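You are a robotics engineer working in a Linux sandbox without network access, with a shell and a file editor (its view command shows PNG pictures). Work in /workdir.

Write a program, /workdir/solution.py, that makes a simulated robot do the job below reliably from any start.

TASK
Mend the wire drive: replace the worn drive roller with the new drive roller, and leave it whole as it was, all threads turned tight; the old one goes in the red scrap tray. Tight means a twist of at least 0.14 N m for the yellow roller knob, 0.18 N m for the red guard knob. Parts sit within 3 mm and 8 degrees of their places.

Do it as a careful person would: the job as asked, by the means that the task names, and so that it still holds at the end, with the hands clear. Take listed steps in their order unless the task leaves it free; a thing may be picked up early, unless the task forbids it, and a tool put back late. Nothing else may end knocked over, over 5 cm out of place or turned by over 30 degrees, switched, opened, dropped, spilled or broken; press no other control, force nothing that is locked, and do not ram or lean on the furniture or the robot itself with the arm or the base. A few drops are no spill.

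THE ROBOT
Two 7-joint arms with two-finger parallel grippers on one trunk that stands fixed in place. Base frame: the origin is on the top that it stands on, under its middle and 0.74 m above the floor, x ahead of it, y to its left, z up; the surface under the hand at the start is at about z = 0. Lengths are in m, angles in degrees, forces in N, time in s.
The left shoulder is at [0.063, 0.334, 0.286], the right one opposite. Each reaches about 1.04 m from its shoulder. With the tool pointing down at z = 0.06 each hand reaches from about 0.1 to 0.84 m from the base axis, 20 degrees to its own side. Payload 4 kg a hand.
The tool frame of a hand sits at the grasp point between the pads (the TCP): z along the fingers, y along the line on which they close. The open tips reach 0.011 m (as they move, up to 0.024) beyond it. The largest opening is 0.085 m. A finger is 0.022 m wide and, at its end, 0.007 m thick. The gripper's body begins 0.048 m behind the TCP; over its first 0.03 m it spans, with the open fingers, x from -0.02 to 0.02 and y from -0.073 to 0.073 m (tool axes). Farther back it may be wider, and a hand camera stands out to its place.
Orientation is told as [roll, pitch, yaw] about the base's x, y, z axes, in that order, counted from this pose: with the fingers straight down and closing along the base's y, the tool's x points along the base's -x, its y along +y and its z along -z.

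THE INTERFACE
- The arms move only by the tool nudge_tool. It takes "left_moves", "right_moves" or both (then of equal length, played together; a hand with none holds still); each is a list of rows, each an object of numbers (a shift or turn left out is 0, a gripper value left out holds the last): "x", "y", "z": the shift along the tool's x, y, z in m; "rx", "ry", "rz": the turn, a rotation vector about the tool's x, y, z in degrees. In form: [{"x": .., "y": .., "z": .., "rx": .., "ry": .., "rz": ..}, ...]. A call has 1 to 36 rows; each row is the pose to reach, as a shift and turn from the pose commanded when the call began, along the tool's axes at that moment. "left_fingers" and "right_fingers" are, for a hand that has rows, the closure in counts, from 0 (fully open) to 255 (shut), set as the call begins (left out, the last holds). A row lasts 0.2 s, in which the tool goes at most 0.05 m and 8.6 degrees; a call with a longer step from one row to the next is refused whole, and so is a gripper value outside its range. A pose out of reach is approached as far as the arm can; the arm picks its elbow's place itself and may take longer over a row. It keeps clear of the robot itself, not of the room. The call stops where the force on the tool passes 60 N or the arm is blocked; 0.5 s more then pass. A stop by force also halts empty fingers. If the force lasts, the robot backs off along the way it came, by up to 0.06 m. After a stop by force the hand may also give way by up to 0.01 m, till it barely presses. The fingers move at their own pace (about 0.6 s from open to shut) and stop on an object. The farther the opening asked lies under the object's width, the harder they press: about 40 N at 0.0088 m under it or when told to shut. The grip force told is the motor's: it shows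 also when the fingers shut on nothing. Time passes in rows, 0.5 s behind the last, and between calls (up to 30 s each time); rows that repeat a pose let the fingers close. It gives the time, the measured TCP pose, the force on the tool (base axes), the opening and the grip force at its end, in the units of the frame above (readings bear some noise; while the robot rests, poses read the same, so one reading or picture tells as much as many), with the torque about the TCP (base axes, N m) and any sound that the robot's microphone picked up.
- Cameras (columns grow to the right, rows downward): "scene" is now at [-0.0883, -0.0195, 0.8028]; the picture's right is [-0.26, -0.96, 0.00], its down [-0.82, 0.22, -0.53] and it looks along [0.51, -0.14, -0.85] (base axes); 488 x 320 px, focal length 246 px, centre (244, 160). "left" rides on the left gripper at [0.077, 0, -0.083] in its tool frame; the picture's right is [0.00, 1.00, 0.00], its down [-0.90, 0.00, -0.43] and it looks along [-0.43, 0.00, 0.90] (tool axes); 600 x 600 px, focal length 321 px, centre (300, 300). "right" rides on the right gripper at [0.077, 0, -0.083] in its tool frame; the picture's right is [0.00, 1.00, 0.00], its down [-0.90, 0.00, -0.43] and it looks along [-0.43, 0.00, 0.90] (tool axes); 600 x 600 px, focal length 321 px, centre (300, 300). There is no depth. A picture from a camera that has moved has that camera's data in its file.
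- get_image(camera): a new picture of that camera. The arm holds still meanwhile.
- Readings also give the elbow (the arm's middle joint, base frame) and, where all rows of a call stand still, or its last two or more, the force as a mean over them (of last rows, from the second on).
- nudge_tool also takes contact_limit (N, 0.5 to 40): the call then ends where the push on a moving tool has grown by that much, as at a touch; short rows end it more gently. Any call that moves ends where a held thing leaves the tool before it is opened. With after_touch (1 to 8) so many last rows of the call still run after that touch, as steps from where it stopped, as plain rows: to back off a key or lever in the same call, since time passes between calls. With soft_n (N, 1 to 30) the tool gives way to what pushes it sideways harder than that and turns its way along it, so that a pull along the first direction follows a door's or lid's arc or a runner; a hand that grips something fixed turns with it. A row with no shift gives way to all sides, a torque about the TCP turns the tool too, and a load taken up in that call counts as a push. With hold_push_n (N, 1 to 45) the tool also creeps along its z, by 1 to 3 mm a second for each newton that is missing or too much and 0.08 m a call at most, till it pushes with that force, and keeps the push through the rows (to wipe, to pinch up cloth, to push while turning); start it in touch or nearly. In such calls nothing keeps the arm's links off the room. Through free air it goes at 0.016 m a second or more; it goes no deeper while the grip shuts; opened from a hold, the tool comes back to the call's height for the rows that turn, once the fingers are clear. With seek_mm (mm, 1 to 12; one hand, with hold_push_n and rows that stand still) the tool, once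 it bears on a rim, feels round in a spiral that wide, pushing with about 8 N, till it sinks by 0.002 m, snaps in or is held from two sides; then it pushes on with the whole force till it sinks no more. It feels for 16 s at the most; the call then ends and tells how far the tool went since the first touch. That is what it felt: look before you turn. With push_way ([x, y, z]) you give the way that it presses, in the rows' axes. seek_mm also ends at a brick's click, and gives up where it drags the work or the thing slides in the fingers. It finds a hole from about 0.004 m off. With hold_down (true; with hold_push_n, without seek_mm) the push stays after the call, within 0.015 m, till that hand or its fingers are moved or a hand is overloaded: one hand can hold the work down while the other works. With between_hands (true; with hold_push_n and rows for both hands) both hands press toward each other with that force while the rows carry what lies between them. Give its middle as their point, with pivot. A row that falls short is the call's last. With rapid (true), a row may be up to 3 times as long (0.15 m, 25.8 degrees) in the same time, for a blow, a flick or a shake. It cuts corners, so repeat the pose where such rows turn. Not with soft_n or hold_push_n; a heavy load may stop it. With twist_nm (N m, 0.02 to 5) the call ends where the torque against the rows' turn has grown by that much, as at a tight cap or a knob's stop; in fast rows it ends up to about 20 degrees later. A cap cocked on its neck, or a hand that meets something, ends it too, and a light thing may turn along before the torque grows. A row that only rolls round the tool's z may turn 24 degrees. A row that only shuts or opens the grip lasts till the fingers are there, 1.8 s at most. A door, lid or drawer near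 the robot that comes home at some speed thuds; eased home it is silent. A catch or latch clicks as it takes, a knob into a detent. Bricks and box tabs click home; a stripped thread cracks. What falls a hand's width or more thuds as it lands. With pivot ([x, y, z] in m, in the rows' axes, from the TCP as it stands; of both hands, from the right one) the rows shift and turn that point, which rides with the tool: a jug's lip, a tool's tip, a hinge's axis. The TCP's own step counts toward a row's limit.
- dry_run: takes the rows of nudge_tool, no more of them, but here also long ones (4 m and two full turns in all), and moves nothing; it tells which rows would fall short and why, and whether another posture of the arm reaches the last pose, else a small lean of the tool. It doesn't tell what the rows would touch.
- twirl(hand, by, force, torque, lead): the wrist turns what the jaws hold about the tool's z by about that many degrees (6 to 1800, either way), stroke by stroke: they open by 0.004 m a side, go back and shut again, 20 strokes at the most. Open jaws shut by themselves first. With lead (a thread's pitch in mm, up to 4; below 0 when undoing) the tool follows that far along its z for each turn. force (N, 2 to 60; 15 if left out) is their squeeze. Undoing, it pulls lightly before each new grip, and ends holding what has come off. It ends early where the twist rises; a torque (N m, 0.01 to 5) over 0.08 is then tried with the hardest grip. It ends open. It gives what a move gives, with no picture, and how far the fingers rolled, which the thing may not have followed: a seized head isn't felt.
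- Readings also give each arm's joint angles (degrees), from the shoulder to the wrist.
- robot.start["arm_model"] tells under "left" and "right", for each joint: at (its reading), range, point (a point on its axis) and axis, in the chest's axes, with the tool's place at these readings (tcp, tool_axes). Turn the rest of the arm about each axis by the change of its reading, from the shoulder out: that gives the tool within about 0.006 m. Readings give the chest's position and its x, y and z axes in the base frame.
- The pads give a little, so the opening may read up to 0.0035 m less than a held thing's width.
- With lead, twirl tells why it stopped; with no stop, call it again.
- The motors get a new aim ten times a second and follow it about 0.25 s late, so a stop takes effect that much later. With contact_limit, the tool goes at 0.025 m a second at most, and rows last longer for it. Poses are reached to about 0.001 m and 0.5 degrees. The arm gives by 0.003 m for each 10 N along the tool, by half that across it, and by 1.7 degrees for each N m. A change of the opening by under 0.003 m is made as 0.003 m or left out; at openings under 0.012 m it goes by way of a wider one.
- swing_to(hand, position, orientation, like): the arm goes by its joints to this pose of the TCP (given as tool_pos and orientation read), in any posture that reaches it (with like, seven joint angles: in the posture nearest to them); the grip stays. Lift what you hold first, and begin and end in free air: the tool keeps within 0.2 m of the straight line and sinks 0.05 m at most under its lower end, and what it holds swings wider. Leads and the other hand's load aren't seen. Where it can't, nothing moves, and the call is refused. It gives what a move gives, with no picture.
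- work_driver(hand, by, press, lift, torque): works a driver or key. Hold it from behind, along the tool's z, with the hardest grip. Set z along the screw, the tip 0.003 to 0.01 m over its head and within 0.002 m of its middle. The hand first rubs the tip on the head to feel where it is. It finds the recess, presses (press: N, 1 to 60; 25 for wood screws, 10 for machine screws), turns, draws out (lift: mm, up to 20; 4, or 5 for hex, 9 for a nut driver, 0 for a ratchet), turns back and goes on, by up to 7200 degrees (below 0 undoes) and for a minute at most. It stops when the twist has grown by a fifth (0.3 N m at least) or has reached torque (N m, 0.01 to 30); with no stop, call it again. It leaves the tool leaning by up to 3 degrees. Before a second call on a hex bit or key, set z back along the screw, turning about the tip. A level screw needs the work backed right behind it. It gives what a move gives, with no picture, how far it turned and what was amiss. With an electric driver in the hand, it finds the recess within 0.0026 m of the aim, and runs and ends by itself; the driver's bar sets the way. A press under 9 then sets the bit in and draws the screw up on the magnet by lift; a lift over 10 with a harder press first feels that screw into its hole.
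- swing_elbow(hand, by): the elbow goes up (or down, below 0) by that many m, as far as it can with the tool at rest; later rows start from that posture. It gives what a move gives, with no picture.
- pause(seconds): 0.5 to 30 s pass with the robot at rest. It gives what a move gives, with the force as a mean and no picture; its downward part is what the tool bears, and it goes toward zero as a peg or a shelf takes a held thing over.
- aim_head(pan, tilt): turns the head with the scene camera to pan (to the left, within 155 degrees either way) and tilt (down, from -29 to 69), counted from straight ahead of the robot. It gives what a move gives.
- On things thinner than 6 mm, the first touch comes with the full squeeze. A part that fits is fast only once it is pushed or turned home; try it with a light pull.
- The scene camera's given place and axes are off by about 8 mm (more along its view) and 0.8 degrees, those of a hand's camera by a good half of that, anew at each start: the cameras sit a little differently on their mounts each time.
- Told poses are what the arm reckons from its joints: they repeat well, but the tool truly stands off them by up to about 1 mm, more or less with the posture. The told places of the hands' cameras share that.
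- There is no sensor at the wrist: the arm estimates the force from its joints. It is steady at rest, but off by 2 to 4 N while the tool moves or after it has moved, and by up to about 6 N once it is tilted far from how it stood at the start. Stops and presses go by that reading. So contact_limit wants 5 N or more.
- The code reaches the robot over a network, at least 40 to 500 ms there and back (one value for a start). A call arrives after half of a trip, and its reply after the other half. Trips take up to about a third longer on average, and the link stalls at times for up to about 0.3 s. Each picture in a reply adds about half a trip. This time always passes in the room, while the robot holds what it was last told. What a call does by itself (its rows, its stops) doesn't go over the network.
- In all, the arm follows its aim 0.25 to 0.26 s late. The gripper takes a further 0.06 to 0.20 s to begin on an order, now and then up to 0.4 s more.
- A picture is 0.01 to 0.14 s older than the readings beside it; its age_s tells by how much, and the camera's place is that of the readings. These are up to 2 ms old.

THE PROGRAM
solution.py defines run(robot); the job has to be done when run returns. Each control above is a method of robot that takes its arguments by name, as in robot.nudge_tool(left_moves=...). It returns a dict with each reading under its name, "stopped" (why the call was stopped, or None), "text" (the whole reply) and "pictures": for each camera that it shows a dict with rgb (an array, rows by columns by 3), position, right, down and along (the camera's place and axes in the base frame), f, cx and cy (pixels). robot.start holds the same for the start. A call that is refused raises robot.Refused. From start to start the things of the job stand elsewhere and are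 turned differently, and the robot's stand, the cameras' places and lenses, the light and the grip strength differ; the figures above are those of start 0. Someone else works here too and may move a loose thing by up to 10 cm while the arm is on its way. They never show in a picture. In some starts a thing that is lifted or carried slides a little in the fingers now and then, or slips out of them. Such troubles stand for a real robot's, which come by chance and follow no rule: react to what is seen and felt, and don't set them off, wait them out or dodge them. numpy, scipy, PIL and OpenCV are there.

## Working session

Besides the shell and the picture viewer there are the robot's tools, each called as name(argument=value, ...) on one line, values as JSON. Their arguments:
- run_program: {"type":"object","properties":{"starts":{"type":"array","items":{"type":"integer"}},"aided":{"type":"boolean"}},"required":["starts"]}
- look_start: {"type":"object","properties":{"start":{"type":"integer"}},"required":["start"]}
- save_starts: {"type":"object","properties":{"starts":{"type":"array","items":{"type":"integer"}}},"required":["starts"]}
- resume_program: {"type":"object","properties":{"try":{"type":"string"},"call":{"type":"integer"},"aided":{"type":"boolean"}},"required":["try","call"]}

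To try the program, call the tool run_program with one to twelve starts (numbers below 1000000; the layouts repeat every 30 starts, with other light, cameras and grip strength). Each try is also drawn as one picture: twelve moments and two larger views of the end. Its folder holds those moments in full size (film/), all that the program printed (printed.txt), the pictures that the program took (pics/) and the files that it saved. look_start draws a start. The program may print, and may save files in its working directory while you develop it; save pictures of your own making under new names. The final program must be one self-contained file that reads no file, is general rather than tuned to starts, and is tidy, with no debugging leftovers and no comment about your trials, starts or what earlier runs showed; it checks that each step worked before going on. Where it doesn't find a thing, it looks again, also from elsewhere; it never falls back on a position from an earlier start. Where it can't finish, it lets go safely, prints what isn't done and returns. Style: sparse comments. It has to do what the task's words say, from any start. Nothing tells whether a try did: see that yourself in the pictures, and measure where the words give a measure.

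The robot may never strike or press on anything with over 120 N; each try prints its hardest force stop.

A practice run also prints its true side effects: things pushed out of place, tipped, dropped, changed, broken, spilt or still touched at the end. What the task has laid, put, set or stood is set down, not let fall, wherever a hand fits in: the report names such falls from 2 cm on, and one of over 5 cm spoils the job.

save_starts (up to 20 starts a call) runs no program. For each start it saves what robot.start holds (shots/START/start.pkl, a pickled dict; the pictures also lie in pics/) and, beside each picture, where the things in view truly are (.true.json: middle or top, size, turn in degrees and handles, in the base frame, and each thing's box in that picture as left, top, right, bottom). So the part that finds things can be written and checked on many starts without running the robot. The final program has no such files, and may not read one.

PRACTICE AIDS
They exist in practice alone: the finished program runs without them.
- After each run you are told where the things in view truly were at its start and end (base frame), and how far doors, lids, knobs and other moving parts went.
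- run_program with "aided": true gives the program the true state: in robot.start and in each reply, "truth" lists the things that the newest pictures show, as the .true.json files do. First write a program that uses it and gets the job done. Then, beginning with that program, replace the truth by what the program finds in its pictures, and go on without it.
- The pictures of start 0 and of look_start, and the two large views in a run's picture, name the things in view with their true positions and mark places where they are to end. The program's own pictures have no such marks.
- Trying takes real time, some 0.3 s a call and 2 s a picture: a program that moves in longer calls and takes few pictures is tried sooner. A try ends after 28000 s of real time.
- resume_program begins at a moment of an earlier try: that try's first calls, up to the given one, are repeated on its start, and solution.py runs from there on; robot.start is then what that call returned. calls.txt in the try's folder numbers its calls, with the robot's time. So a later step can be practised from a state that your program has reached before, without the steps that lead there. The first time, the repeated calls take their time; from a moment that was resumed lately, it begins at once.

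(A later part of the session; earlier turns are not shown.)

```bash
cd /workdir; cat src/30_job.py
```

```text
class Part:
    def __init__(self, name, shape, width, middle, depth, period, length=0.0):
        self.name, self.shape, self.width = name, shape, width
        self.middle, self.depth = middle, depth  # where the pads take it, and how far that lies beyond the TCP
        self.period = period  # the turn after which it fits its seat again; 0 for a knob
        self.spine = np.linspace(-length, length, 5)[:, None] / 2 * [0, 1, 0]
        self.pose = self.seat = None
        self.held = self.pinch = None  # while it is held: its pose in the tool's frame, and the fingers' opening

    def grip(self, pose, yaw, lean=0.0):
        R = slant(pose.R[:, 2], 25) @ tool_pose(pose.p, yaw, lean).R
        return Pose(pose.apply(self.middle * UP) - R[:, 2] * (self.depth + 0.011 * abs(np.sin(lean * DEG))), R)

    def handle(self):
        """The pose and width to take it by: its own, or its upper edge's where the guard stands on its side."""
        upward = self.pose.R[2, 0]
        if self.shape is GUARD and abs(upward) > 0.6:
            side = np.sign(upward)
            return self.pose @ Pose([side * 0.008, 0, 0.004], turn([0, side * 90 * DEG, 0])), 0.011
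        return self.pose, self.width

    def gap(self, points):
        return apart(points[..., None, :], self.pose.apply(self.spine)).min(-1) - self.width / 2

    def seen_at(self, pose):
        """Notes where the part rests: on its seat, flat on the table, or askew on something."""
        if pose.tilt > 90:
            pose = pose @ Pose(2 * self.shape.BODY.mean(0), DOWN)
        if self.pose and abs(wrap(pose.yaw - self.pose.yaw)) > 90:
            pose = pose @ Pose(ORIGIN, about_z(180))
        off = self.seat.inverse() @ pose
        if apart(off.p, ORIGIN) < 0.003 and abs(off.p[2]) < (0.002 if self.period else STUD):
            self.pose = self.seat
        elif pose.p[2] < 0.002 and pose.tilt < 14:
            self.pose = Pose(pose.p, about_z(pose.yaw)).at_height(0)
        else:
            self.pose = pose

    def seated(self):
        return self.pose is self.seat

    def on_table(self):
        return not self.held and self.pose is not None and self.pose.p[2] == 0

    def upside_down(self):
        """The guard on its back has its rails a plate's thickness above the table."""
        return self.shape is GUARD and 0 < self.pose.p[2] < 0.007 and self.pose.tilt < 4


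SHOULDER = np.array([0.063, -0.334, 0.286])
LOOKOUTS = [((0.31, -0.13), 0), ((0.26, 0.03), 0), ((0.33, -0.31), 0), ((0.27, -0.12), -90),
            ((0.30, 0.10), -90), ((0.42, -0.05), 0), ((0.27, -0.15), -180), ((0.42, -0.25), 0)]
HANDOVER, LEFT_REST = tool_pose([0.35, -0.02, 0.33], -90, 90), tool_pose([0.38, 0.45, 0.4], 0)
HIGH, ABOVE_DRIVE, TRAY_FLOOR = 0.32, 0.168, 0.004
CELL, ATTEMPTS = 4 * MM, 8
THREAD, STUD = 0.0062, 0.012  # how far above its seat a knob meets its thread, and the top of its stud
TIGHT = {RED: 0.18, YELLOW: 0.14}

# Boxes in the drive's frame: round the whole of it, and round its plate, its pressure arm and its three posts.
DRIVE_OUTSIDE = np.array([[[-0.05, -0.132, -0.1], [0.078, 0.092, 0.011]], [[-0.03, -0.135, -0.1], [0.067, 0.09, 0.132]]])
DRIVE_INSIDE = np.array([[[-0.03, -0.135, 0], [0.067, 0.082, 0.072]], [[0.014, -0.09, 0], [0.067, 0.09, 0.1]]]
                        + [[[-0.006, y - 0.006, 0], [0.006, y + 0.006, z]]
                           for y, z in ((-0.055, 0.126), (0, 0.1), (0.055, 0.126))])


def hand_points(opening):
    """Points on the outside of the hand, in the tool's frame; the first twelve are at the fingertips."""
    half = opening / 2
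    sections = [(0.011, half, 0.022), (0.011, half + 0.007, 0.022), (0.011, half + 0.013, 0.0),
                (0.015, half + 0.025, -0.025), (0.02, 0.073, -0.048), (0.04, 0.073, -0.08), (0.045, 0.05, -0.13)]
    points = [[a * x, b * y, z] for x, y, z in sections for a in (-1, 0, 1) for b in (-1, 1)]
    return np.array(points + [[x, y, z] for x in (0.06, 0.1) for y in (-0.025, 0.025) for z in (-0.07, -0.11)])


class Job:
    def __init__(self, robot):
        self.robot, self.arm, self.left = robot, Arm(robot, "right"), Arm(robot, "left")
        self.red = Part("the red knob", RED, 0.0265, 0.0085, 0.0185, 0)
        self.yellow = Part("the yellow knob", YELLOW, 0.0265, 0.0085, 0.0185, 0)
        self.guard = Part("the guard", GUARD, 0.054, 0.006, 0.017, 360, length=0.12)
        self.worn = Part("the worn roller", WORN, 0.04, 0.006, 0.019, 90)
        self.new = Part("the new roller", NEW, 0.04, 0.006, 0.019, 90)
        self.parts = [self.red, self.yellow, self.guard, self.worn, self.new]
        self.camera = self.drive = self.tray = None
        self.table = grid((0.25, -0.05), 0.36, CELL, 0.0)
        self.bare = np.zeros(self.table.shape[:2], bool)

    # Moving

    def go(self, *goals, **options):
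        arrived = self.arm.move(*goals, **options)
        self.check_hold()
        if not arrived:
            raise Failure(f"the arm didn't get there ({self.arm.stopped})")

    def lift(self, by, step):
        self.go(self.arm.aim.shifted(by * UP), step=step)

    def carried(self):
        return next((part for part in self.parts if part.held), None)

    def check_hold(self):
        part = self.carried()
        if part and self.arm.stopped:
            self.arm.play([self.arm.aim] * 3)
        if part and self.arm["width"] < part.pinch - 0.007:
            part.pose, part.held = self.arm.pose @ part.held, None
            raise Failure(f"{part.name} slipped out of the fingers")

    def unwind(self):
        """Brings the elbow back up after the wrist's turning has swung it aside."""
        if abs(self.arm["joint angles"][2]) > 35:
            self.go(self.arm.aim.at_height(max(self.arm.aim.p[2], 0.26)))
            self.arm.swing(self.drive.apply([-0.03, 0, 0.28]))

    def route(self, goal):
        level = max(ABOVE_DRIVE, goal.p[2])
        return [self.arm.aim.at_height(max(level, self.arm.aim.p[2])), goal.at_height(level), goal]

    def travel(self, goal):
        rise, *onward = self.route(goal)
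        if apart(goal.p, rise.p) < 0.012 and abs(wrap(heading(goal) - heading(rise))) < 10:
            return self.go(goal)
        if rise.p[2] > self.arm.aim.p[2] + MM:
            self.go(rise, step=0.02)
        self.go(*onward)

    def press_down(self, goal, force=6):
        """Lowers the tool to a touch; tells how far above the goal that came."""
        self.arm.move(goal, step=3 * MM, contact_limit=force)
        self.check_hold()
        return self.arm.pose.p[2] - goal.p[2]

    def clearance(self, tool, opening, part):
        """How far the hand keeps from the drive, the leaflet behind it and the other loose parts."""
        points = tool.apply(hand_points(opening))
        local = self.drive.inverse().apply(points)
        boxes = DRIVE_INSIDE if tool.p[2] > 0.08 else DRIVE_OUTSIDE
        drive = np.maximum(boxes[:, None, 0] - local, local - boxes[:, None, 1]).max(-1).min()
        leaflet = max((0.085 + 0.35 * local[:, 2] - local[:, 0]).min(), 0.006)
        others = [other.gap(points[points[:, 2] < 0.03]).min(initial=1.0)
                  for other in self.parts if other is not part and other.on_table()]
        return min(drive, leaflet, *others)

    # Looking

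    def look(self):
        picture = self.robot.get_image(camera="right")["pictures"]["right"]
        self.camera = self.camera or Camera(picture)
        view = View(picture, self.camera)
        view.tool = view.told @ self.arm.lens.inverse() if self.arm.lens else self.arm.pose
        return view

    def lookouts(self):
        for (x, y), yaw in LOOKOUTS:
            arrived = self.arm.move(*self.route(tool_pose([x, y, HIGH], yaw)))
            self.check_hold()
            if arrived:
                yield self.look()

    def map_table(self, view):
        colours, seen = view.plan(self.table)
        colours = cv2.GaussianBlur(colours, (0, 0), 0.7)
        grey = colours.mean(-1)
        relief = cv2.morphologyEx(grey, cv2.MORPH_GRADIENT, np.ones((3, 3), np.uint8))
        self.bare |= seen & (np.ptp(colours, axis=-1) < 0.15 * grey) & (relief < 0.11 * grey) & (grey > 75)

    def clutter(self, points):
        """The share of the points that aren't over bare table."""
        cells = np.clip(np.round((points - self.table[0, 0])[:, :2] / CELL).astype(int), 0, len(self.table) - 1)
        return 1 - self.bare[cells[:, 0], cells[:, 1]].mean()

    def survey(self):
        self.left.retire()
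        self.left.move(LEFT_REST)
        self.arm.retire()
        self.arm.swing([*LOOKOUTS[0][0], HIGH + 0.04])
        self.drive = first(map(self.study, self.lookouts()), "the drive wasn't found")
        for part in self.parts:
            part.seat = self.drive @ SEATS[part.shape]
            part.pose = None if part is self.new else part.seat
        log("mount", self.camera.mount * 1e3, "drive", self.drive.p, self.drive.yaw)  #D
        for count, view in enumerate(self.lookouts()):
            self.map_table(view)
            self.tray = self.tray or find_tray(view)
            roller = spot(NEW, view, self.drive.p, 0.4)
            if roller:
                self.new.seen_at(roller)
            if count >= 1 and self.tray and self.new.pose:
                return
        raise Failure("the new roller wasn't found" if self.tray else "the scrap tray wasn't found")

    def study(self, overview):
        """The drive's frame, from an overview that shows it and from closer views all round."""
        rough, views = find_drive(overview), [overview]
        if not rough:
            return None
        for x, y, z, yaw in ((0, 0.055, 0.22, 0), (0, 0.055, 0.16, 0), (0.02, 0, 0.17, 0), (0, 0, 0.16, -90),
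                             (0, 0.055, 0.16, -90), (0, 0, 0.2, -135), (0, 0.055, 0.17, -180)):
            if self.arm.move(tool_pose(rough.apply([x, y, z]), rough.yaw + yaw)):
                views.append(self.look())
        drive = calibrate(self.camera, views, rough)
        if drive:
            self.arm.agree_with(views)
            for view in views:
                self.map_table(view)
        return drive

    def see_on_table(self, part, radius):
        pose = spot(part.shape, self.look(), part.pose.at_height(0).p, radius)
        if not pose:
            raise Failure(f"{part.name} isn't seen on the table")
        part.seen_at(pose)

    def inspect(self, part, near):
        """Looks at a place from three sides; tells the part's pose there, or None."""
        x, y, _ = self.drive.inverse().apply(near.p)
        point = self.drive.apply([min(x, 0.05), y, 0.21])
        point[:2] *= max(1, 0.22 / apart(point, ORIGIN))
        views = []
        for yaw in (-180, -90, 0):
            self.arm.move(*self.route(tool_pose(point, self.drive.yaw + yaw)))
            views.append(self.look())
        return resting_pose(part.shape, views, near, part.seat)

    def locate(self, part):
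        """Finds a part that isn't where it was thought to be."""
        self.go(self.arm.aim.at_height(max(self.arm.aim.p[2], 0.21)), step=0.01)
        self.unwind()
        self.arm.open(0.085)
        sighted = (pose for view in self.lookouts() for z in (0, 0.075)
                   for match, pose in sightings(part.shape, view, self.drive.at_height(z).p, 0.4) if match > 0.55)
        part.seen_at(first((self.inspect(part, near) for near in chain([part.pose], sighted)),
                           f"{part.name} wasn't found"))
        log("located", part.name, part.pose.p * 1e3, part.pose.yaw, part.pose.tilt, part.seated())  #D

    def rise_of(self, part):
        """How far the part stands above its seat."""
        view, slack = self.look(), np.array([0.25 * MM, 0.6 * MM, 3 * MM, 0, 0, 3 * DEG * bool(part.period)])
        match, pose = part.shape.best(view, (part.shape.fit([view], part.seat.shifted(z * MM * UP), slack, 2 * MM,
                                                            view.tool.R) for z in range(0, 14, 3)))
        log("rise", part.name, (pose.p - part.seat.p) * 1e3, pose.yaw - part.seat.yaw, match)  #D
        if match < 0.6:
            raise Failure(f"{part.name} isn't seen at its seat")
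        return pose.p[2] - part.seat.p[2]

    def check_seated(self, part):
        if self.rise_of(part) > 0.002:
            raise Failure(f"{part.name} stands above its seat")
        part.pose = part.seat

    def measure_hold(self, part):
        """Finds how the part sits in the fingers; tells whether that could be seen."""
        view, shape = self.look(), part.shape
        expected, axes = view.tool @ part.held, view.tool.R
        roll = {0: 0, 90: 4, 360: 0.5}[part.period] * DEG
        match, pose = shape.best(view, [shape.fit([view], expected, np.array([MM, MM, 0, 0, 0, roll]), 2 * MM, axes)])
        log("hold", part.name, (view.tool.inverse() @ pose).p * 1e3, pose.yaw - heading(view.tool), match)  #D
        if part.period:
            slack = np.array([4 * MM, 0.7 * MM, 4 * MM, 1 * DEG, 6 * DEG, 2 * roll])
            slid = shape.best(view, (shape.settle([view], expected.shifted(axes @ [x, 0, z] * MM), slack, 3 * MM, axes)
                                     for x in range(-10, 11, 5) for z in (0, 6)))
            if slid[0] > match + 0.07:
                match, pose = slid
                log("slid", part.name, (view.tool.inverse() @ pose).p * 1e3, pose.tilt, match)  #D
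        if match > 0.5:
            part.held = view.tool.inverse() @ pose
        return match > 0.5

    def look_at_tray(self):
        for _ in range(4):
            self.travel(tool_pose(self.tray.p + [0.05, 0, ABOVE_DRIVE], 0))
            before, tray = self.tray, find_tray(self.look())
            log("tray", tray and tray.p, tray and tray.yaw)  #D
            self.tray = tray or first(map(find_tray, self.lookouts()), "the scrap tray wasn't found")
            if apart(self.tray.p, before.p) < 0.03:
                return

    def in_tray(self, part):
        return apart(part.pose.p, self.tray.p) < 0.055 and part.pose.p[2] < 0.015

    # Taking

    def close_on(self, part):
        width = part.handle()[1]
        self.arm.shut()
        if abs(self.arm["width"] - width) > 0.004:
            self.arm.open(width + 0.016)
            raise Failure(f"the fingers missed {part.name}")
        part.held, part.pinch = self.arm.pose.inverse() @ part.pose, self.arm["width"]
        self.measure_hold(part)

    def choose_grip(self, part, opening, blocked):
        """The handiest grip on a loose part that is in reach and unlike the blocked ones."""
        pose, options = part.handle()[0], []
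        for spin, lean in product((90, 270) if part is self.guard else range(0, 360, 15), (0, -10, 10, -20, 20)):
            tool = part.grip(pose, (pose if part.period else self.drive).yaw + spin, lean)
            room, across = self.clearance(tool, opening, part), tool.R[:, 1]
            cost = (abs(heading(tool) + 70) / 90 + abs(lean) / 4 - 150 * min(room, 0.02) + 10 * (room < 0.002)
                    + 30 * abs(across @ pose.R[:, 2]) + 8 * (part is self.new and spin % 90 > 0)
                    + 3 * part.on_table() * self.clutter(tool.apply(hand_points(opening + 0.008)[:12]))
                    + 20 * sum(abs(across @ other.R[:, 1]) > 0.9 for other in blocked))
            if room > (-0.004 if part.on_table() else -0.012):
                options.append((cost, tool))
        return first((tool for _, tool in sorted(options, key=itemgetter(0)) if self.arm.reaches(*self.route(tool))),
                     f"the hand can't get at {part.name}")

    def approach(self, part, tool):
        """Brings the hand over a grip, looking anew at each stage; gives the corrected grip, or None."""
        for height, radius in ((0.14, 0.13), (0.04, 0.13), (0.04, 0.02)):
            self.travel(tool.shifted(height * UP))
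            if part.on_table():
                before = part.pose
                self.see_on_table(part, radius)
                if apart(part.pose.p, before.p) > 0.008:
                    return None
                spin = about_z(wrap(part.pose.yaw - before.yaw, part.period) if part.period else 0)
                tool = Pose(part.pose.p + spin @ (tool.p - before.p), spin @ tool.R)
        return tool

    def pick_up(self, part):
        opening, blocked = max(part.handle()[1] + (0.018 if part.on_table() else 0.014), 0.036), []
        self.arm.open(opening)
        for _ in range(6):
            tool = self.approach(part, self.choose_grip(part, opening, blocked))
            log("pick", part.name, tool and (tool.p * 1e3, heading(tool), 180 - tool.tilt, self.clearance(tool, opening, part)))  #D
            if tool and self.press_down(tool, 8) < 2 * MM:
                self.close_on(part)
                return self.lift(0.03, step=0.005)
            blocked += [tool] if tool else []
        raise Failure(f"{part.name} couldn't be picked up")

    def take_from_seat(self, part):
        self.arm.open(part.width + 0.012)
        tool = part.grip(part.seat, self.drive.yaw - 90 * (part is self.guard))
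        self.travel(tool.shifted(0.035 * UP))
        self.check_seated(part)
        if self.press_down(tool, 8) > 2 * MM:
            raise Failure(f"something is in the way at {part.name}")
        self.close_on(part)
        self.lift(0.032, step=0.005)

    def straddle(self, knob, yaw):
        """Sets the open fingers round a knob on its thread; tells how far it stands above its seat."""
        rise = self.rise_of(knob)
        knob.pose = knob.seat.shifted(max(rise, 0) * UP)
        self.go(knob.grip(knob.pose, self.drive.yaw + yaw).shifted(0.5 * MM * UP), step=0.008)
        return rise

    def unscrew(self, knob):
        self.arm.open(0.04)
        self.travel(knob.grip(knob.seat, self.drive.yaw - 180).shifted(0.03 * UP))
        last, force = -1.0, 35
        for _ in range(9):
            rise = self.straddle(knob, -180)
            last, force = rise, 60 if rise < last + 0.5 * MM else force
            if "come off" in self.arm.twirl(by=-720, force=force, lead=-1.0):
                knob.pose = knob.seat.at_height(self.arm.pose.p[2] - knob.depth - knob.middle - 0.5 * MM)
                self.close_on(knob)
                return self.lift(0.015, step=0.005)
        raise Failure(f"{knob.name} didn't come off")

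    def take(self, part):
        self.unwind()
        if not part.seated():
            self.pick_up(part)
        elif part.period:
            self.take_from_seat(part)
        else:
            self.unscrew(part)

    # Putting down

    def let_go(self, part):
        part.pose, part.held = self.arm.pose @ part.held, None
        self.arm.open(part.pinch + 0.011)

    def free_places(self, part):
        """Points of bare table with room for the part, each with the tool's yaw there; the handiest first."""
        bare = cv2.morphologyEx(self.bare.astype(np.uint8), cv2.MORPH_CLOSE, np.ones((3, 3), np.uint8))
        bare[self.drive.inverse().apply(self.table)[..., 0] > 0.08] = 0
        room = distance_transform_edt(np.pad(bare, 1))[1:-1, 1:-1] * CELL
        for other in self.parts:
            if other.on_table():
                room = np.minimum(room, other.gap(self.table) - 0.022)
        room[apart(self.table, ORIGIN) < 0.11] = 0
        awkward = (apart(self.table, part.seat.p) + 3 * np.maximum(0.33 - apart(self.table, SHOULDER), 0)
                   + 3 * np.maximum(0.22 - apart(self.table, ORIGIN), 0))
        options, tried = [], []
        for order, yaw in enumerate((self.drive.yaw - 90, self.drive.yaw)):
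            along = np.round(part.spine @ about_z(yaw + 90).T / CELL).astype(int)[:, :2]
            spare = np.min([np.roll(room, shift, (0, 1)) for shift in along], 0) - part.width / 2
            cost = awkward - 5 * np.minimum(spare, 0.04) + 0.03 * order
            options += [(cost[i, j], self.table[i, j], yaw)
                        for i, j in np.argwhere(spare > 0.016) if i % 3 == j % 3 == 0]
        for _, point, yaw in sorted(options, key=itemgetter(0)):
            if len(tried) < 25 and all(apart(point, place) > 0.03 or yaw != way for place, way in tried):
                tried.append((point, yaw))
                yield Pose(point), yaw

    def set_down(self, part, places, floor):
        """Sets the part down at the first of the tool's poses that will do."""
        def above(tool, height):
            body = part.shape.BODY
            return tool.shifted((floor + height - (tool @ part.held).apply(body)[:, 2].min() + body[:, 2].min()) * UP)

        for tool in (above(place, 0.0) for place in places):
            if self.clearance(tool, part.pinch + 0.018, part) > 0.005 and self.arm.reaches(*self.route(tool)):
                self.travel(above(tool, 0.028))
                if self.arm is not self.left:
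                    self.measure_hold(part)
                if self.press_down(above(tool, -0.006)) < 0.016:
                    self.let_go(part)
                    return self.lift(0.045, step=0.015)
        raise Failure(f"there is no place for {part.name}")

    def park(self, part):
        tools = (part.grip(place, yaw) for place, yaw in self.free_places(part))
        self.set_down(part, (Pose(tool.p, slant((tool @ part.held).R[:, 2], 30).T @ tool.R) for tool in tools), 0.0)
        self.see_on_table(part, 0.03)

    def turn_over(self, guard):
        """Passes the guard to the left hand, which takes it from the other side and lays it down."""
        right, left = self.arm, self.left
        back, aside = Pose(-0.07 * UP), Pose([-0.035, 0, 0])
        left.swing([0.34, 0.3, 0.4])
        self.go(right.aim.at_height(HANDOVER.p[2]), HANDOVER)
        self.measure_hold(guard)
        upright = right.pose @ guard.held @ Pose(0.0085 * UP, DOWN)
        grip = max((upright @ guard.grip(Pose(ORIGIN), yaw) @ aside for yaw in (-90, 90)), key=lambda tool: tool.R[2, 0])
        try:
            if left.move(grip @ back) and left.move(grip, step=3 * MM, contact_limit=10):
                left.shut()
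            if abs(left["width"] - guard.width) > 0.004:
                raise Failure("the left hand didn't get the guard")
            self.let_go(guard)
            right.move(right.aim @ back, tool_pose([0.33, -0.31, HIGH], 0))
            self.arm, guard.held = left, left.pose.inverse() @ upright
            self.go(tool_pose([0.3, 0.05, HIGH], 45))
            left.swing([0.3, 0.05, HIGH])
            self.set_down(guard, (guard.grip(place, wrap(yaw - 45, 180) + 45) @ aside
                                  for place, yaw in self.free_places(guard)), 0.0)
        finally:
            if self.arm is left:
                self.lower_and_let_go()
            self.arm = right
            left.open(0.085)
            left.move(left.aim @ back, (left.aim @ back).at_height(HIGH), LEFT_REST)
        self.locate(guard)
        if not guard.on_table():
            raise Failure("the guard didn't get turned over")

    def lower_and_let_go(self):
        with suppress(Failure, self.robot.Refused):
            if self.carried():
                self.press_down(self.arm.aim.at_height(0.02))
                self.let_go(self.carried())

    def scrap(self, part):
        self.look_at_tray()
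        yaw = wrap(self.tray.yaw + 30, 90) - 30
        place = Pose(self.tray.p + about_z(yaw) @ [0.012, 0, TRAY_FLOOR])
        self.set_down(part, (part.grip(place, yaw, lean) for lean in (0, 7, 14, 21)), TRAY_FLOOR)
        view = self.look()
        match, part.pose = part.shape.best(view, [part.shape.settle([view], Pose(part.pose.p).at_height(TRAY_FLOOR),
                                                                    LYING, 5 * MM)])
        log("scrapped", part.pose.p, match)  #D
        self.look_at_tray()
        if match < 0.5 or not self.in_tray(part):
            raise Failure(f"{part.name} isn't seen in the tray")

    # Fitting

    def tool_for(self, part, rise):
        """The tool's pose that holds the part this far above its seat."""
        goal = part.seat.shifted(rise * UP)
        spin = wrap(self.drive.yaw - heading(goal @ part.held.inverse()))
        if part.period:
            spin = round(spin / part.period) * part.period
        tool = goal @ Pose(ORIGIN, about_z(spin)) @ part.held.inverse()
        if tool.tilt < 166 or abs(wrap(heading(tool) - self.drive.yaw, 90)) > 13:
            raise Failure(f"{part.name} sits askew in the fingers")
        return tool

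    def slip_on(self, part, clear, rest):
        """Lowers the part from the height clear of its posts to where it rests on them."""
        def shortfall(tool):
            return self.press_down(tool.at_height(self.tool_for(part, rest - 0.004).p[2]), 7) - 0.004

        self.travel(self.tool_for(part, clear + 0.015))
        for attempt in range(3):
            seen = self.measure_hold(part)
            self.go(self.tool_for(part, clear + (0.003 if seen else 0.012)), step=0.006)
            if not (self.measure_hold(part) or seen):
                raise Failure(f"{part.name} isn't seen in the fingers")
            short = shortfall(self.tool_for(part, rest))
            log("slip_on", part.name, short * 1e3)  #D
            if short > 0.0015:
                self.arm.play([self.arm.aim] * 5, hold_push_n=10, seek_mm=3 + attempt)
                self.check_hold()
                short = shortfall(self.arm.pose)
                log("sought", part.name, short * 1e3)  #D
            if short < 0.0015:
                return self.let_go(part)
            self.lift(clear - rest - short + 0.008, step=0.005)
        raise Failure(f"{part.name} didn't go onto its seat")

    def mount(self, part):
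        self.slip_on(part, 0.018 if part is self.guard else 0.024, 0.0)
        self.lift(0.035, step=0.01)
        self.check_seated(part)

    def screw_on(self, knob):
        self.slip_on(knob, STUD, THREAD)
        self.straddle(knob, 0)
        for _ in range(9):
            stop = self.arm.twirl(by=720, force=35, lead=1.0, torque=0.2)
            if self.straddle(knob, 0) < 1.2 * MM and stop and self.tighten(knob):
                return self.check_seated(knob)
        raise Failure(f"{knob.name} didn't get tight")

    def tighten(self, knob):
        """Turns on in small steps to about twice the twist asked; tells whether it is surely tight."""
        def twist_after(degrees):
            self.arm.play([self.arm.aim @ Pose(ORIGIN, about_z(degrees))] * 3)
            return self.arm["ft_torque"][2]

        free = np.mean([twist_after(2.0) for _ in range(5)][1:])
        self.arm.shut()
        twists = [0.0]
        for _ in range(36):
            twists.append(twist_after(1.25) - free)
            spare = sorted(twists)[-2] - TIGHT[knob.shape]
            if spare > 0.13:
                break
        self.arm.open(0.04)
        log("tight", knob.name, free, np.array(twists).round(2).tolist())  #D
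        return spare > 0.06

    # The job

    def steps(self):
        """Each step's words, its part, how the part is put, and the test that a part found anew needs no more."""
        return [
            ("take off the red knob", self.red, self.park, Part.on_table),
            ("take off the guard", self.guard, self.park, Part.on_table),
            ("take off the yellow knob", self.yellow, self.park, Part.on_table),
            ("scrap the worn roller", self.worn, self.scrap, self.in_tray),
            ("fit the new roller", self.new, self.mount, Part.seated),
            ("screw the yellow knob tight", self.yellow, self.screw_on, lambda knob: False),
            ("fit the guard", self.guard, self.mount, Part.seated),
            ("screw the red knob tight", self.red, self.screw_on, lambda knob: False),
        ]

    def recover(self, part, done):
        """After a failure, brings the part to rest flat on the table, unless it is on its seat or where it belongs."""
        if not part.held:
            self.locate(part)
            if part.on_table() or part.seated() or done(part):
                return
            self.pick_up(part)
        if part.upside_down():
            self.turn_over(part)
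        else:
            self.park(part)

    def persist(self, part, put, done):
        for attempt in range(ATTEMPTS):
            try:
                if attempt:
                    self.recover(part, done)
                    if done(part):
                        return
                self.take(part)
                return put(part)
            except (Failure, self.robot.Refused) as failure:
                log("FAILURE", failure)  #D
                if attempt == ATTEMPTS - 1:
                    raise

    def stand_clear(self):
        """Puts down whatever is still held and lifts the hand away."""
        with suppress(Failure, self.robot.Refused):
            if self.carried():
                self.park(self.carried())
        self.lower_and_let_go()
        self.arm.move(self.arm.aim.at_height(max(self.arm.aim.p[2], 0.28)), step=0.02)


def run(robot):
    robot = Logged(robot)  #D
    job = Job(robot)
    steps = job.steps()
    try:
        job.survey()
        while steps:
            log("=====", steps[0][0])  #D
            job.persist(*steps[0][1:])
            steps.pop(0)
        print("Done: the new roller is fitted, both knobs are tight and the worn roller is in the tray.")
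    except (Failure, robot.Refused) as failure:
        print(f"Stopped: {failure}. Not done: " + "; ".join(step[0] for step in steps) + ".")
    job.stand_clear()
```

```bash
cd /workdir; cat src/10_vision.py
```

```text
"""Replaces the wire drive's worn roller, with the right arm and the camera on its hand."""
from contextlib import suppress
from itertools import chain, product
from operator import itemgetter

import cv2
import numpy as np
from scipy.ndimage import distance_transform_edt, gaussian_filter1d, maximum_filter
from scipy.spatial.transform import Rotation

ORIGIN, UP = np.zeros(3), np.array([0.0, 0.0, 1.0])
DOWN = np.diag([-1.0, 1.0, -1.0])
MM, DEG = 0.001, np.pi / 180


def turn(vector):
    return Rotation.from_rotvec(vector).as_matrix()


def about_z(degrees):
    return turn(UP * degrees * DEG)


def slant(axis, most):
    """The turn that leans the vertical toward an axis, by so many degrees at most."""
    way = np.cross(UP, axis * np.sign(axis[2]))
    return turn(unit(way) * min(np.arccos(min(abs(axis[2]), 1)), most * DEG))


def wrap(angle, period=360.0):
    return (angle + period / 2) % period - period / 2


def unit(vectors):
    return vectors / np.maximum(np.linalg.norm(vectors, axis=-1, keepdims=True), 1e-12)


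def apart(a, b):
    return np.linalg.norm((np.asarray(a) - b)[..., :2], axis=-1)


class Pose:
    def __init__(self, p, R=None):
        self.p = np.array(p, float)
        self.R = np.eye(3) if R is None else R

    def __matmul__(self, other):
        return Pose(self.apply(other.p), self.R @ other.R)

    def apply(self, points):
        return np.asarray(points) @ self.R.T + self.p

    def inverse(self):
        return Pose(-self.R.T @ self.p, self.R.T)

    def shifted(self, by):
        return Pose(self.p + by, self.R)

    def at_height(self, z):
        return Pose([self.p[0], self.p[1], z], self.R)

    def varied(self, by, axes=np.eye(3)):
        return Pose(self.p + axes @ by[:3], turn(axes @ by[3:]) @ self.R)

    @property
    def yaw(self):
        return np.arctan2(self.R[1, 0] - self.R[0, 1], self.R[0, 0] + self.R[1, 1]) / DEG

    @property
    def tilt(self):
        return np.arccos(np.clip(self.R[2, 2], -1, 1)) / DEG


class Camera:
    """What has been learnt about the hand camera: the error of its mount and its colour cast."""

    def __init__(self, picture):
        self.mount = np.zeros(6)
        self.gain = 170 / np.median(picture["rgb"][:200].reshape(-1, 3), axis=0).astype(np.float32)


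class View:
    """One picture of the hand camera."""
    FINGER_ROW = 335

    def __init__(self, picture, camera):
        self.rgb, self.tool = picture["rgb"] * camera.gain, None
        self.f = picture["f"]
        self.centre = np.array([picture["cx"], picture["cy"]]) - 0.5
        axes = np.array([picture["right"], picture["down"], picture["along"]]).T
        self.told = Pose(picture["position"], Rotation.from_matrix(axes).as_matrix())
        self.correct(camera.mount)

    def correct(self, mount):
        self.eye = self.told.varied(mount, self.told.R)

    def project(self, points):
        q = (points - self.eye.p) @ self.eye.R
        return self.f * q[..., :2] / np.maximum(q[..., 2:], 1e-3) + self.centre

    def on_level(self, pixel, z):
        ray = self.eye.R @ np.append((np.asarray(pixel) - self.centre) / self.f, 1.0)
        return self.eye.p + ray * (z - self.eye.p[2]) / min(ray[2], -1e-3)

    def scale(self, point):
        return self.f / max((point - self.eye.p) @ self.eye.R[:, 2], 1e-3)

    def inside(self, pixels):
        return ((pixels > 3) & (pixels < np.array(self.rgb.shape[1::-1]) - 4)).all(-1)

    def sample(self, pixels):
        pixels = np.clip(pixels, -1e4, 1e4).astype(np.float32)
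        return cv2.remap(self.rgb, pixels[..., 0], pixels[..., 1], cv2.INTER_LINEAR,
                         borderMode=cv2.BORDER_REPLICATE)

    def plan(self, points):
        """The colours at a grid of points, and where they are in view and clear of the fingers."""
        pixels = self.project(points)
        return self.sample(pixels), self.inside(pixels) & (pixels[..., 1] < self.FINGER_ROW)


def grid(middle, half, pitch, z):
    steps = np.arange(-round(half / pitch), round(half / pitch) + 1) * pitch
    return np.stack(np.meshgrid(middle[0] + steps, middle[1] + steps, [z], indexing="ij"), -1)[:, :, 0]


def correlate(image, stencil):
    stencil = (stencil / stencil.sum()).astype(np.float32)
    return cv2.filter2D(image.astype(np.float32), -1, stencil, borderType=cv2.BORDER_CONSTANT)


def peaks(score, least, count):
    found = np.argwhere((score == maximum_filter(score, 15)) & (score > least))
    return sorted(map(tuple, found), key=lambda at: -score[at])[:count]


def circle(count):
    angles = (np.arange(count) + 0.5) * 2 * np.pi / count
    return np.stack([np.cos(angles), np.sin(angles), 0 * angles], -1)


def image_normals(view, pose, points, tangents, outwards):
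    at = view.project(pose.apply(points))
    along = view.project(pose.apply(points + 1e-4 * tangents)) - at
    normals = unit(along[:, ::-1] * [-1, 1])
    out = view.project(pose.apply(points + 1e-4 * outwards)) - at
    return normals * np.where((normals * out).sum(1) < 0, -1, 1)[:, None]


def silhouette(view, pose, rings, spokes):
    """The outline of a round body that is given by rings of radius and height."""
    points = np.array([spokes * radius + UP * z for radius, z in rings])
    normals = image_normals(view, pose, points[0], np.cross(UP, spokes), spokes)
    outermost = (view.project(pose.apply(points)) * normals).sum(-1).argmax(0)
    return points[outermost, np.arange(len(spokes))], normals


def redness(c):
    return c[..., 0] - np.maximum(c[..., 1], c[..., 2]) - 1.5 * np.maximum(c[..., 1] - c[..., 2], 0)


def yellowness(c):
    return np.minimum(c[..., 0], c[..., 1]) - c[..., 2] - np.maximum(0.7 * c[..., 0] - c[..., 1], 0)


def orangeness(c):
    return np.minimum(c[..., 0] - c[..., 1], 2 * (c[..., 1] - c[..., 2]))


def share(channel, colours):
    return channel(colours) / (colours.max(-1) + 20)


class Shape:
    """A part's outline. Its origin is the middle of its underside."""
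    channel = tint = None  # the colour that marks its edges; the colour that it is found by
    roughness, trust = 0.15 * MM, 1.0
    sure = 0.62  # the match from which it is taken to be there

    def edges(self, view, pose, reach):
        """The outline's points, with the nearest edge in the picture within reach of each."""
        points, normals = self.outline(view, pose)
        pixels = view.project(pose.apply(points))
        reach = max(reach * view.scale(pose.p), 1.5)
        steps = np.arange(-reach - 2, reach + 2.01, 0.25)
        colours = view.sample(pixels[:, None] + normals[:, None] * steps[None, :, None])
        if self.channel:
            strength = self.channel(colours) * 250 / (colours.max(-1) + 100)
            slope = -4 * gaussian_filter1d(strength, 3, axis=1, order=1)
        else:
            slope = 2.3 * np.linalg.norm(gaussian_filter1d(colours, 3, axis=1, order=1), axis=-1)
        slope, steps = slope[:, 7:-7], steps[7:-7]
        inner = slope[:, 1:-1]
        crest = (inner >= slope[:, :-2]) & (inner >= slope[:, 2:]) & (inner > 3)
        rank = crest * np.sqrt(np.abs(inner)) * (1 - 0.4 * (steps[1:-1] / reach) ** 2)
        row, k = np.arange(len(points)), rank.argmax(1) + 1
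        a, b, c = slope[row, k - 1], slope[row, k], slope[row, k + 1]
        offsets = steps[k] + 0.25 * np.clip(0.5 * (a - c) / np.minimum(a - 2 * b + c, -1e-6), -1, 1)
        found = (rank.max(1) > 0) & view.inside(pixels)
        weights = found / np.hypot(0.4, self.roughness * view.scale(pose.p))
        return points, normals * weights[:, None], pixels + normals * offsets[:, None]

    def fit(self, views, pose, slack, reach=3 * MM, axes=np.eye(3)):
        """The pose that suits the views, within the slack of each shift and turn."""
        change = np.zeros(6)
        for within in (reach, reach / 2, 1 * MM, 0.8 * MM):
            edges = [self.edges(view, pose.varied(change, axes), within) for view in views]
            change = solve(lambda x: np.concatenate([self.trust * misses(view, pose.varied(x, axes), found)
                                                     for view, found in zip(views, edges)]), change, slack)
        return pose.varied(change, axes)

    def settle(self, views, pose, *limits):
        """A fit from a rough pose."""
        return self.fit(views, pose, *limits)

    def match(self, view, pose):
        """How much of the outline, from 0 to 1, the picture shows at this pose."""
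        edges = self.edges(view, pose, 1.5 * MM)
        return np.mean(edges[1].any(1) / (1 + (misses(view, pose, edges) / 2) ** 4))

    def best(self, view, poses):
        return max(((self.match(view, pose), pose) for pose in poses), key=itemgetter(0))


def misses(view, pose, edges):
    points, normals, targets = edges
    return ((view.project(pose.apply(points)) - targets) * normals).sum(1)


def solve(residuals, x, slack):
    """Robust least squares that keeps each unknown near zero by its slack."""
    slack = np.maximum(slack, 1e-7)
    for _ in range(3):
        r = residuals(x)
        J = np.stack([(residuals(x + step) - r) / 0.01 for step in 0.01 * np.diag(slack)], 1)
        weights = 0.25 / (1 + (r / 1.5) ** 2)
        x = x - slack * np.linalg.solve(J.T @ (weights[:, None] * J) + np.eye(len(x)),
                                        J.T @ (weights * r) + x / slack)
    return x


class Knob(Shape):
    RINGS = [(0.0131, 0.015), (0.0131, 0.005), (0.0126, 0.0168)]
    SPOKES = circle(84)
    BODY = np.vstack([circle(10) * 0.012 + UP * z for z in (0.006, 0.016)])
    roughness, sure = 0.35 * MM, 0.75

    def __init__(self, channel):
        self.channel = self.tint = channel

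    def outline(self, view, pose):
        return silhouette(view, pose, self.RINGS, self.SPOKES)

    def candidates(self, view, near, radius):
        mask = (share(self.channel, view.rgb) > 0.3).astype(np.uint8)
        mask = cv2.morphologyEx(mask, cv2.MORPH_OPEN, np.ones((5, 5), np.uint8))
        _, _, stats, centres = cv2.connectedComponentsWithStats(mask)
        for area, centre in zip(stats[1:, cv2.CC_STAT_AREA], centres[1:]):
            point = view.on_level(centre, near[2] + 0.011)
            size = area / (np.pi * (0.014 * view.scale(point)) ** 2)
            if 0.4 < size < 2 and apart(point, near) < radius:
                yield Pose(point).at_height(near[2])


class Guard(Shape):
    """The guard's two orange rails, along y."""
    INNER, OUTER, LENGTH, BOTTOM, TOP = 0.0241, 0.0270, 0.0679, 0.0005, 0.008
    BODY = np.array([[x, y, 0.004] for x in (-0.0255, 0.0255) for y in np.linspace(-0.066, 0.066, 12)])
    channel = tint = staticmethod(orangeness)

    def outline(self, view, pose):
        half = np.array([self.OUTER - self.INNER, 2 * self.LENGTH, self.TOP - self.BOTTOM]) / 2
        eye, axes = pose.inverse().apply(view.eye.p), np.eye(3)
        points, tangents, outwards = [], [], []
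        for side in (-1, 1):
            middle = np.array([side * (self.INNER + self.OUTER), 0, self.TOP + self.BOTTOM]) / 2
            for k, count in enumerate((5, 24, 6)):
                i, j = (k + 1) % 3, (k + 2) % 3
                for a, b in ((1, 1), (1, -1), (-1, 1), (-1, -1)):
                    edge = middle + a * half[i] * axes[i] + b * half[j] * axes[j]
                    if (a * (eye - edge)[i] > 0) != (b * (eye - edge)[j] > 0):
                        spread = np.linspace(-1, 1, count) * (0.95 if k == 1 else 0.5) * half[k]
                        points += [edge + s * axes[k] for s in spread]
                        tangents += [axes[k]] * count
                        outwards += [a * axes[i] + b * axes[j]] * count
        points = np.array(points)
        return points, image_normals(view, pose, points, np.array(tangents), np.array(outwards))

    def candidates(self, view, near, radius):
        points = grid(near, radius + 0.08, 2 * MM, near[2] + 0.004)
        colours = view.plan(points)[0]
        orange = np.clip(share(orangeness, colours) * 5, 0, 1) * view.inside(view.project(points))
        best, yaws = [], np.arange(-90, 90, 3)
        for yaw in yaws:
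            x, y, _ = np.moveaxis(np.abs(grid((0, 0), 0.078, 2 * MM, 0) @ about_z(yaw)), -1, 0)
            along = y < self.LENGTH
            best.append(correlate(orange, along & (np.abs(x - 0.0255) < 0.002))
                        - correlate(orange, along & (np.abs(np.abs(x - 0.0255) - 0.009) < 0.002)))
        for at in peaks(np.max(best, 0), 0.3, 2):
            yield Pose(points[at], about_z(yaws[np.array(best)[:, at[0], at[1]].argmax()])).at_height(near[2])


class Roller(Shape):
    """A roller's outline and the square hole in its upper face."""
    HOLE, TOP = 0.00535, 0.012
    RINGS = [(0.0195, TOP), (0.0198, 0.0008)]
    SPOKES = circle(56)
    SIDES = np.repeat([[1.0, 0, 0], [0, 1, 0], [-1, 0, 0], [0, -1, 0]], 10, axis=0)
    SQUARE = SIDES + np.tile(np.linspace(-0.75, 0.75, 10), 4)[:, None] * np.cross(UP, SIDES)
    BODY = np.vstack([circle(12) * 0.019 + UP * z for z in (0.001, 0.011)])
    trust = np.repeat([1, 2], [len(SPOKES), len(SIDES)])

    def __init__(self, worn):
        self.worn, self.tint = worn, orangeness if worn else None

    def outline(self, view, pose):
        rim, normals = silhouette(view, pose, self.RINGS, self.SPOKES)
        hole = self.SQUARE * self.HOLE + UP * self.TOP
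        inward = image_normals(view, pose, hole, np.cross(UP, self.SIDES), self.SIDES)
        return np.vstack([rim, hole]), np.vstack([normals, inward])

    def settle(self, views, pose, *limits):
        pose = self.fit(views, self.squared(views[0], pose), *limits)
        return self.fit(views, self.squared(views[0], pose), *limits)

    def squared(self, view, pose):
        """The pose turned about its axis so that its hole lies as in the picture."""
        def contrast(turned):
            bands = np.array([self.SQUARE * (self.HOLE + d) + UP * self.TOP for d in (-0.8 * MM, 0.8 * MM)])
            within, without = view.sample(view.project(turned.apply(bands)))
            return np.sqrt(np.linalg.norm(within - without, axis=-1)).sum()
        return max((pose @ Pose(ORIGIN, about_z(yaw)) for yaw in range(-45, 45, 3)), key=contrast)

    def candidates(self, view, near, radius):
        points = grid(near, radius + 0.02, MM, near[2] + self.TOP)
        colours = view.plan(points)[0]
        seen = view.inside(view.project(points))
        r = apart(grid((0, 0), 0.018, MM, 0), ORIGIN)
        hole, face = r < 0.0045, (r > 0.009) & (r < 0.017)
        grey = np.log(colours.mean(-1) + 10)
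        level = correlate(grey, face)
        spread = np.sqrt(np.maximum(correlate(grey ** 2, face) - level ** 2, 0))
        brown = correlate((colours[..., 0] - colours[..., 2]) / (colours.max(-1) + 20), face)
        suits = (brown > 0.2) if self.worn else (np.abs(brown) < 0.2)
        score = (level - correlate(grey, hole) - 2 * spread) * suits * (correlate(seen, face) > 0.99)
        for at in peaks(score, 0.05, 5):
            yield Pose(points[at]).at_height(near[2])


RED, YELLOW, GUARD = Knob(redness), Knob(yellowness), Guard()
WORN, NEW = Roller(worn=True), Roller(worn=False)
LYING = np.array([5 * MM, 5 * MM, 0, 0, 0, 5 * DEG])


def sightings(shape, view, near, radius):
    """The likely poses of a part that lies at the height of the point near, the best first."""
    poses = [shape.settle([view], pose, LYING) for pose in shape.candidates(view, near, radius)]
    rated = sorted(((shape.match(view, pose), pose) for pose in poses), key=itemgetter(0), reverse=True)
    return [(match, pose) for match, pose in rated if match > 0.3]


def spot(shape, view, near, radius):
    seen = sightings(shape, view, near, radius)
    log("spot", "the", type(shape).__name__, [(round(m, 2), p.p, p.yaw) for m, p in seen])  #D
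    return next((pose for match, pose in seen if match > shape.sure + 0.05), None)


def hunt(shape, views, near):
    """Rough poses, in any attitude, at which a part stays within its colour in all the views."""
    gaps = [distance_transform_edt(share(shape.tint, view.rgb) < 0.17) / view.scale(near.p) for view in views]
    random, swarms, size = np.random.default_rng(0), 12, 400
    spread = np.array([0.05, 0.05, 0.04, 0.4, 0.4, 0.6])
    x = np.r_[near.p[:2], 0.06, 0, 0, 0] + spread * (random.normal(size=(swarms, 1, 6)) * 0.7
                                                      + random.normal(size=(swarms, size, 6)))
    for scatter in np.geomspace(0.5, 0.008, 30):
        turns = turn(x[..., 3:].reshape(-1, 3)).reshape(swarms, size, 3, 3) @ near.R
        points = shape.BODY @ turns.swapaxes(-1, -2) + x[..., None, :3]
        cost = 3 * np.maximum(-points[..., 2].min(-1), 0)
        for view, gap in zip(views, gaps):
            pixels = np.clip(np.round(view.project(points)).astype(int), 0, np.array(gap.shape[::-1]) - 1)
            cost += np.minimum(gap[pixels[..., 1], pixels[..., 0]], 0.004 + 0.1 * scatter).mean(-1)
        best = np.take_along_axis(x, cost.argsort(1)[:, :size // 10, None], 1)
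        x = np.tile(best, (1, 10, 1))
        x[:, size // 10:] += scatter * spread * random.normal(size=(swarms, size - size // 10, 6))
    return [Pose(found[:3], turn(found[3:]) @ near.R) for found in best[:, :10].mean(1)]


def resting_pose(shape, views, near, seat):
    """The pose of a part near a place, in any attitude, or None."""
    def rating(pose):
        return np.mean(sorted(shape.match(view, pose) for view in views)[-2:])

    guesses = [seat, *(hunt(shape, views, near) if shape.tint else [])]
    guesses += [pose for view in views for z in (0, 0.08)
                for _, pose in sightings(shape, view, near.at_height(z).p, 0.13)[:2]]
    poses = [shape.settle(views, guess, np.repeat([10 * MM, 15 * DEG], 3), 4 * MM) for guess in guesses]
    log("resting", [(round(rating(p), 2), p.p * 1e3, round(p.yaw), round(p.tilt)) for p in sorted(poses, key=rating)[::-1][:3]])  #D
    return max((pose for pose in poses if rating(pose) > shape.sure), key=rating, default=None)


# The drive, in its own frame: z along the roller's shaft, y toward the threaded post.
SEATS = {RED: Pose([0, 0.055, 0.114]), GUARD: Pose([0, 0, 0.102]), YELLOW: Pose([0, 0, 0.088]),
         WORN: Pose([0, 0, 0.076]), NEW: Pose([0, 0, 0.076])}


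def find_drive(view):
    """The drive's frame, from a red and a yellow knob that stand as on the guard."""
    def seen(shape, near, radius):
        return [pose for match, pose in sightings(shape, view, near + UP * SEATS[shape].p[2], radius) if match > 0.5]

    for red in seen(RED, view.eye.p * [1, 1, 0], 0.4):
        for yellow in seen(YELLOW, red.at_height(0).p, 0.07):
            way = red.p - yellow.p
            if abs(apart(red.p, yellow.p) - SEATS[RED].p[1]) < 0.008:
                drive = Pose(yellow.p, about_z(np.arctan2(-way[0], way[1]) / DEG)).at_height(0)
                if any(abs(wrap(guard.yaw - drive.yaw, 180)) < 10 for guard in seen(GUARD, drive.p, 0.02)):
                    return drive
    return None


def calibrate(camera, views, drive):
    """Finds the camera's mount and the drive's frame together, from views of the closed drive."""
    slack = np.array([6 * MM] * 3 + [1 * DEG] * 3 + [10 * MM] * 2 + [5 * DEG] + [0.5 * MM] * 2 + [0.5 * DEG])

    def arranged(x):
        for view in views:
            view.correct(x[:6])
        frame = drive.varied(np.r_[x[6:8], 0, 0, 0, x[8]])
        poses = {shape: frame @ SEATS[shape] for shape in (RED, YELLOW, GUARD)}
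        poses[GUARD] = poses[GUARD].varied(np.r_[x[9:11], 0, 0, 0, x[11]])
        return frame, poses

    def blob_misses(x):
        poses = arranged(x)[1]
        return np.concatenate([view.project(poses[shape].p + 0.011 * UP) - pixel for view, shape, pixel in blobs])

    def edge_misses(x):
        poses = arranged(x)[1]
        return np.concatenate([misses(view, poses[shape], found) for view, shape, found in edges])

    x = np.zeros(len(slack))
    blobs = [(view, shape, view.project(pose.p + 0.011 * UP)) for view in views for shape in (RED, YELLOW)
             for pose in shape.candidates(view, (drive @ SEATS[shape]).p, 0.025)]
    if len(blobs) < len(views):
        return None
    for blur in (10, 3, 1):
        x = solve(lambda x: blob_misses(x) / blur, x, slack)
    for reach in (2.5 * MM, 1.5 * MM, 1 * MM, 0.8 * MM):
        edges = [(view, shape, shape.edges(view, pose, reach))
                 for shape, pose in arranged(x)[1].items() for view in views]
        x = solve(edge_misses, x, slack)
    frame, poses = arranged(x)
    if np.median([shape.match(view, poses[shape]) for view, shape, _ in edges]) < 0.6:
        return None
    camera.mount = x[:6]
    return frame


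def find_tray(view):
    """The red tray's place on the table."""
    points = grid(view.eye.p, 0.4, 2 * MM, 0.03)
    colours, seen = view.plan(points)
    red = (share(redness, colours) > 0.25) & seen
    outlines, _ = cv2.findContours(red.astype(np.uint8), cv2.RETR_EXTERNAL, cv2.CHAIN_APPROX_SIMPLE)
    for outline in outlines:
        (column, row), sides, angle = cv2.minAreaRect(outline)
        short, long = np.sort(sides) * 2 * MM
        if 0.09 < short < 0.13 and 0.11 < long < 0.15 and cv2.contourArea(outline) > 0.75 * np.prod(sides):
            return Pose(points[round(row), round(column)], about_z(-angle)).at_height(0)
    return None
```

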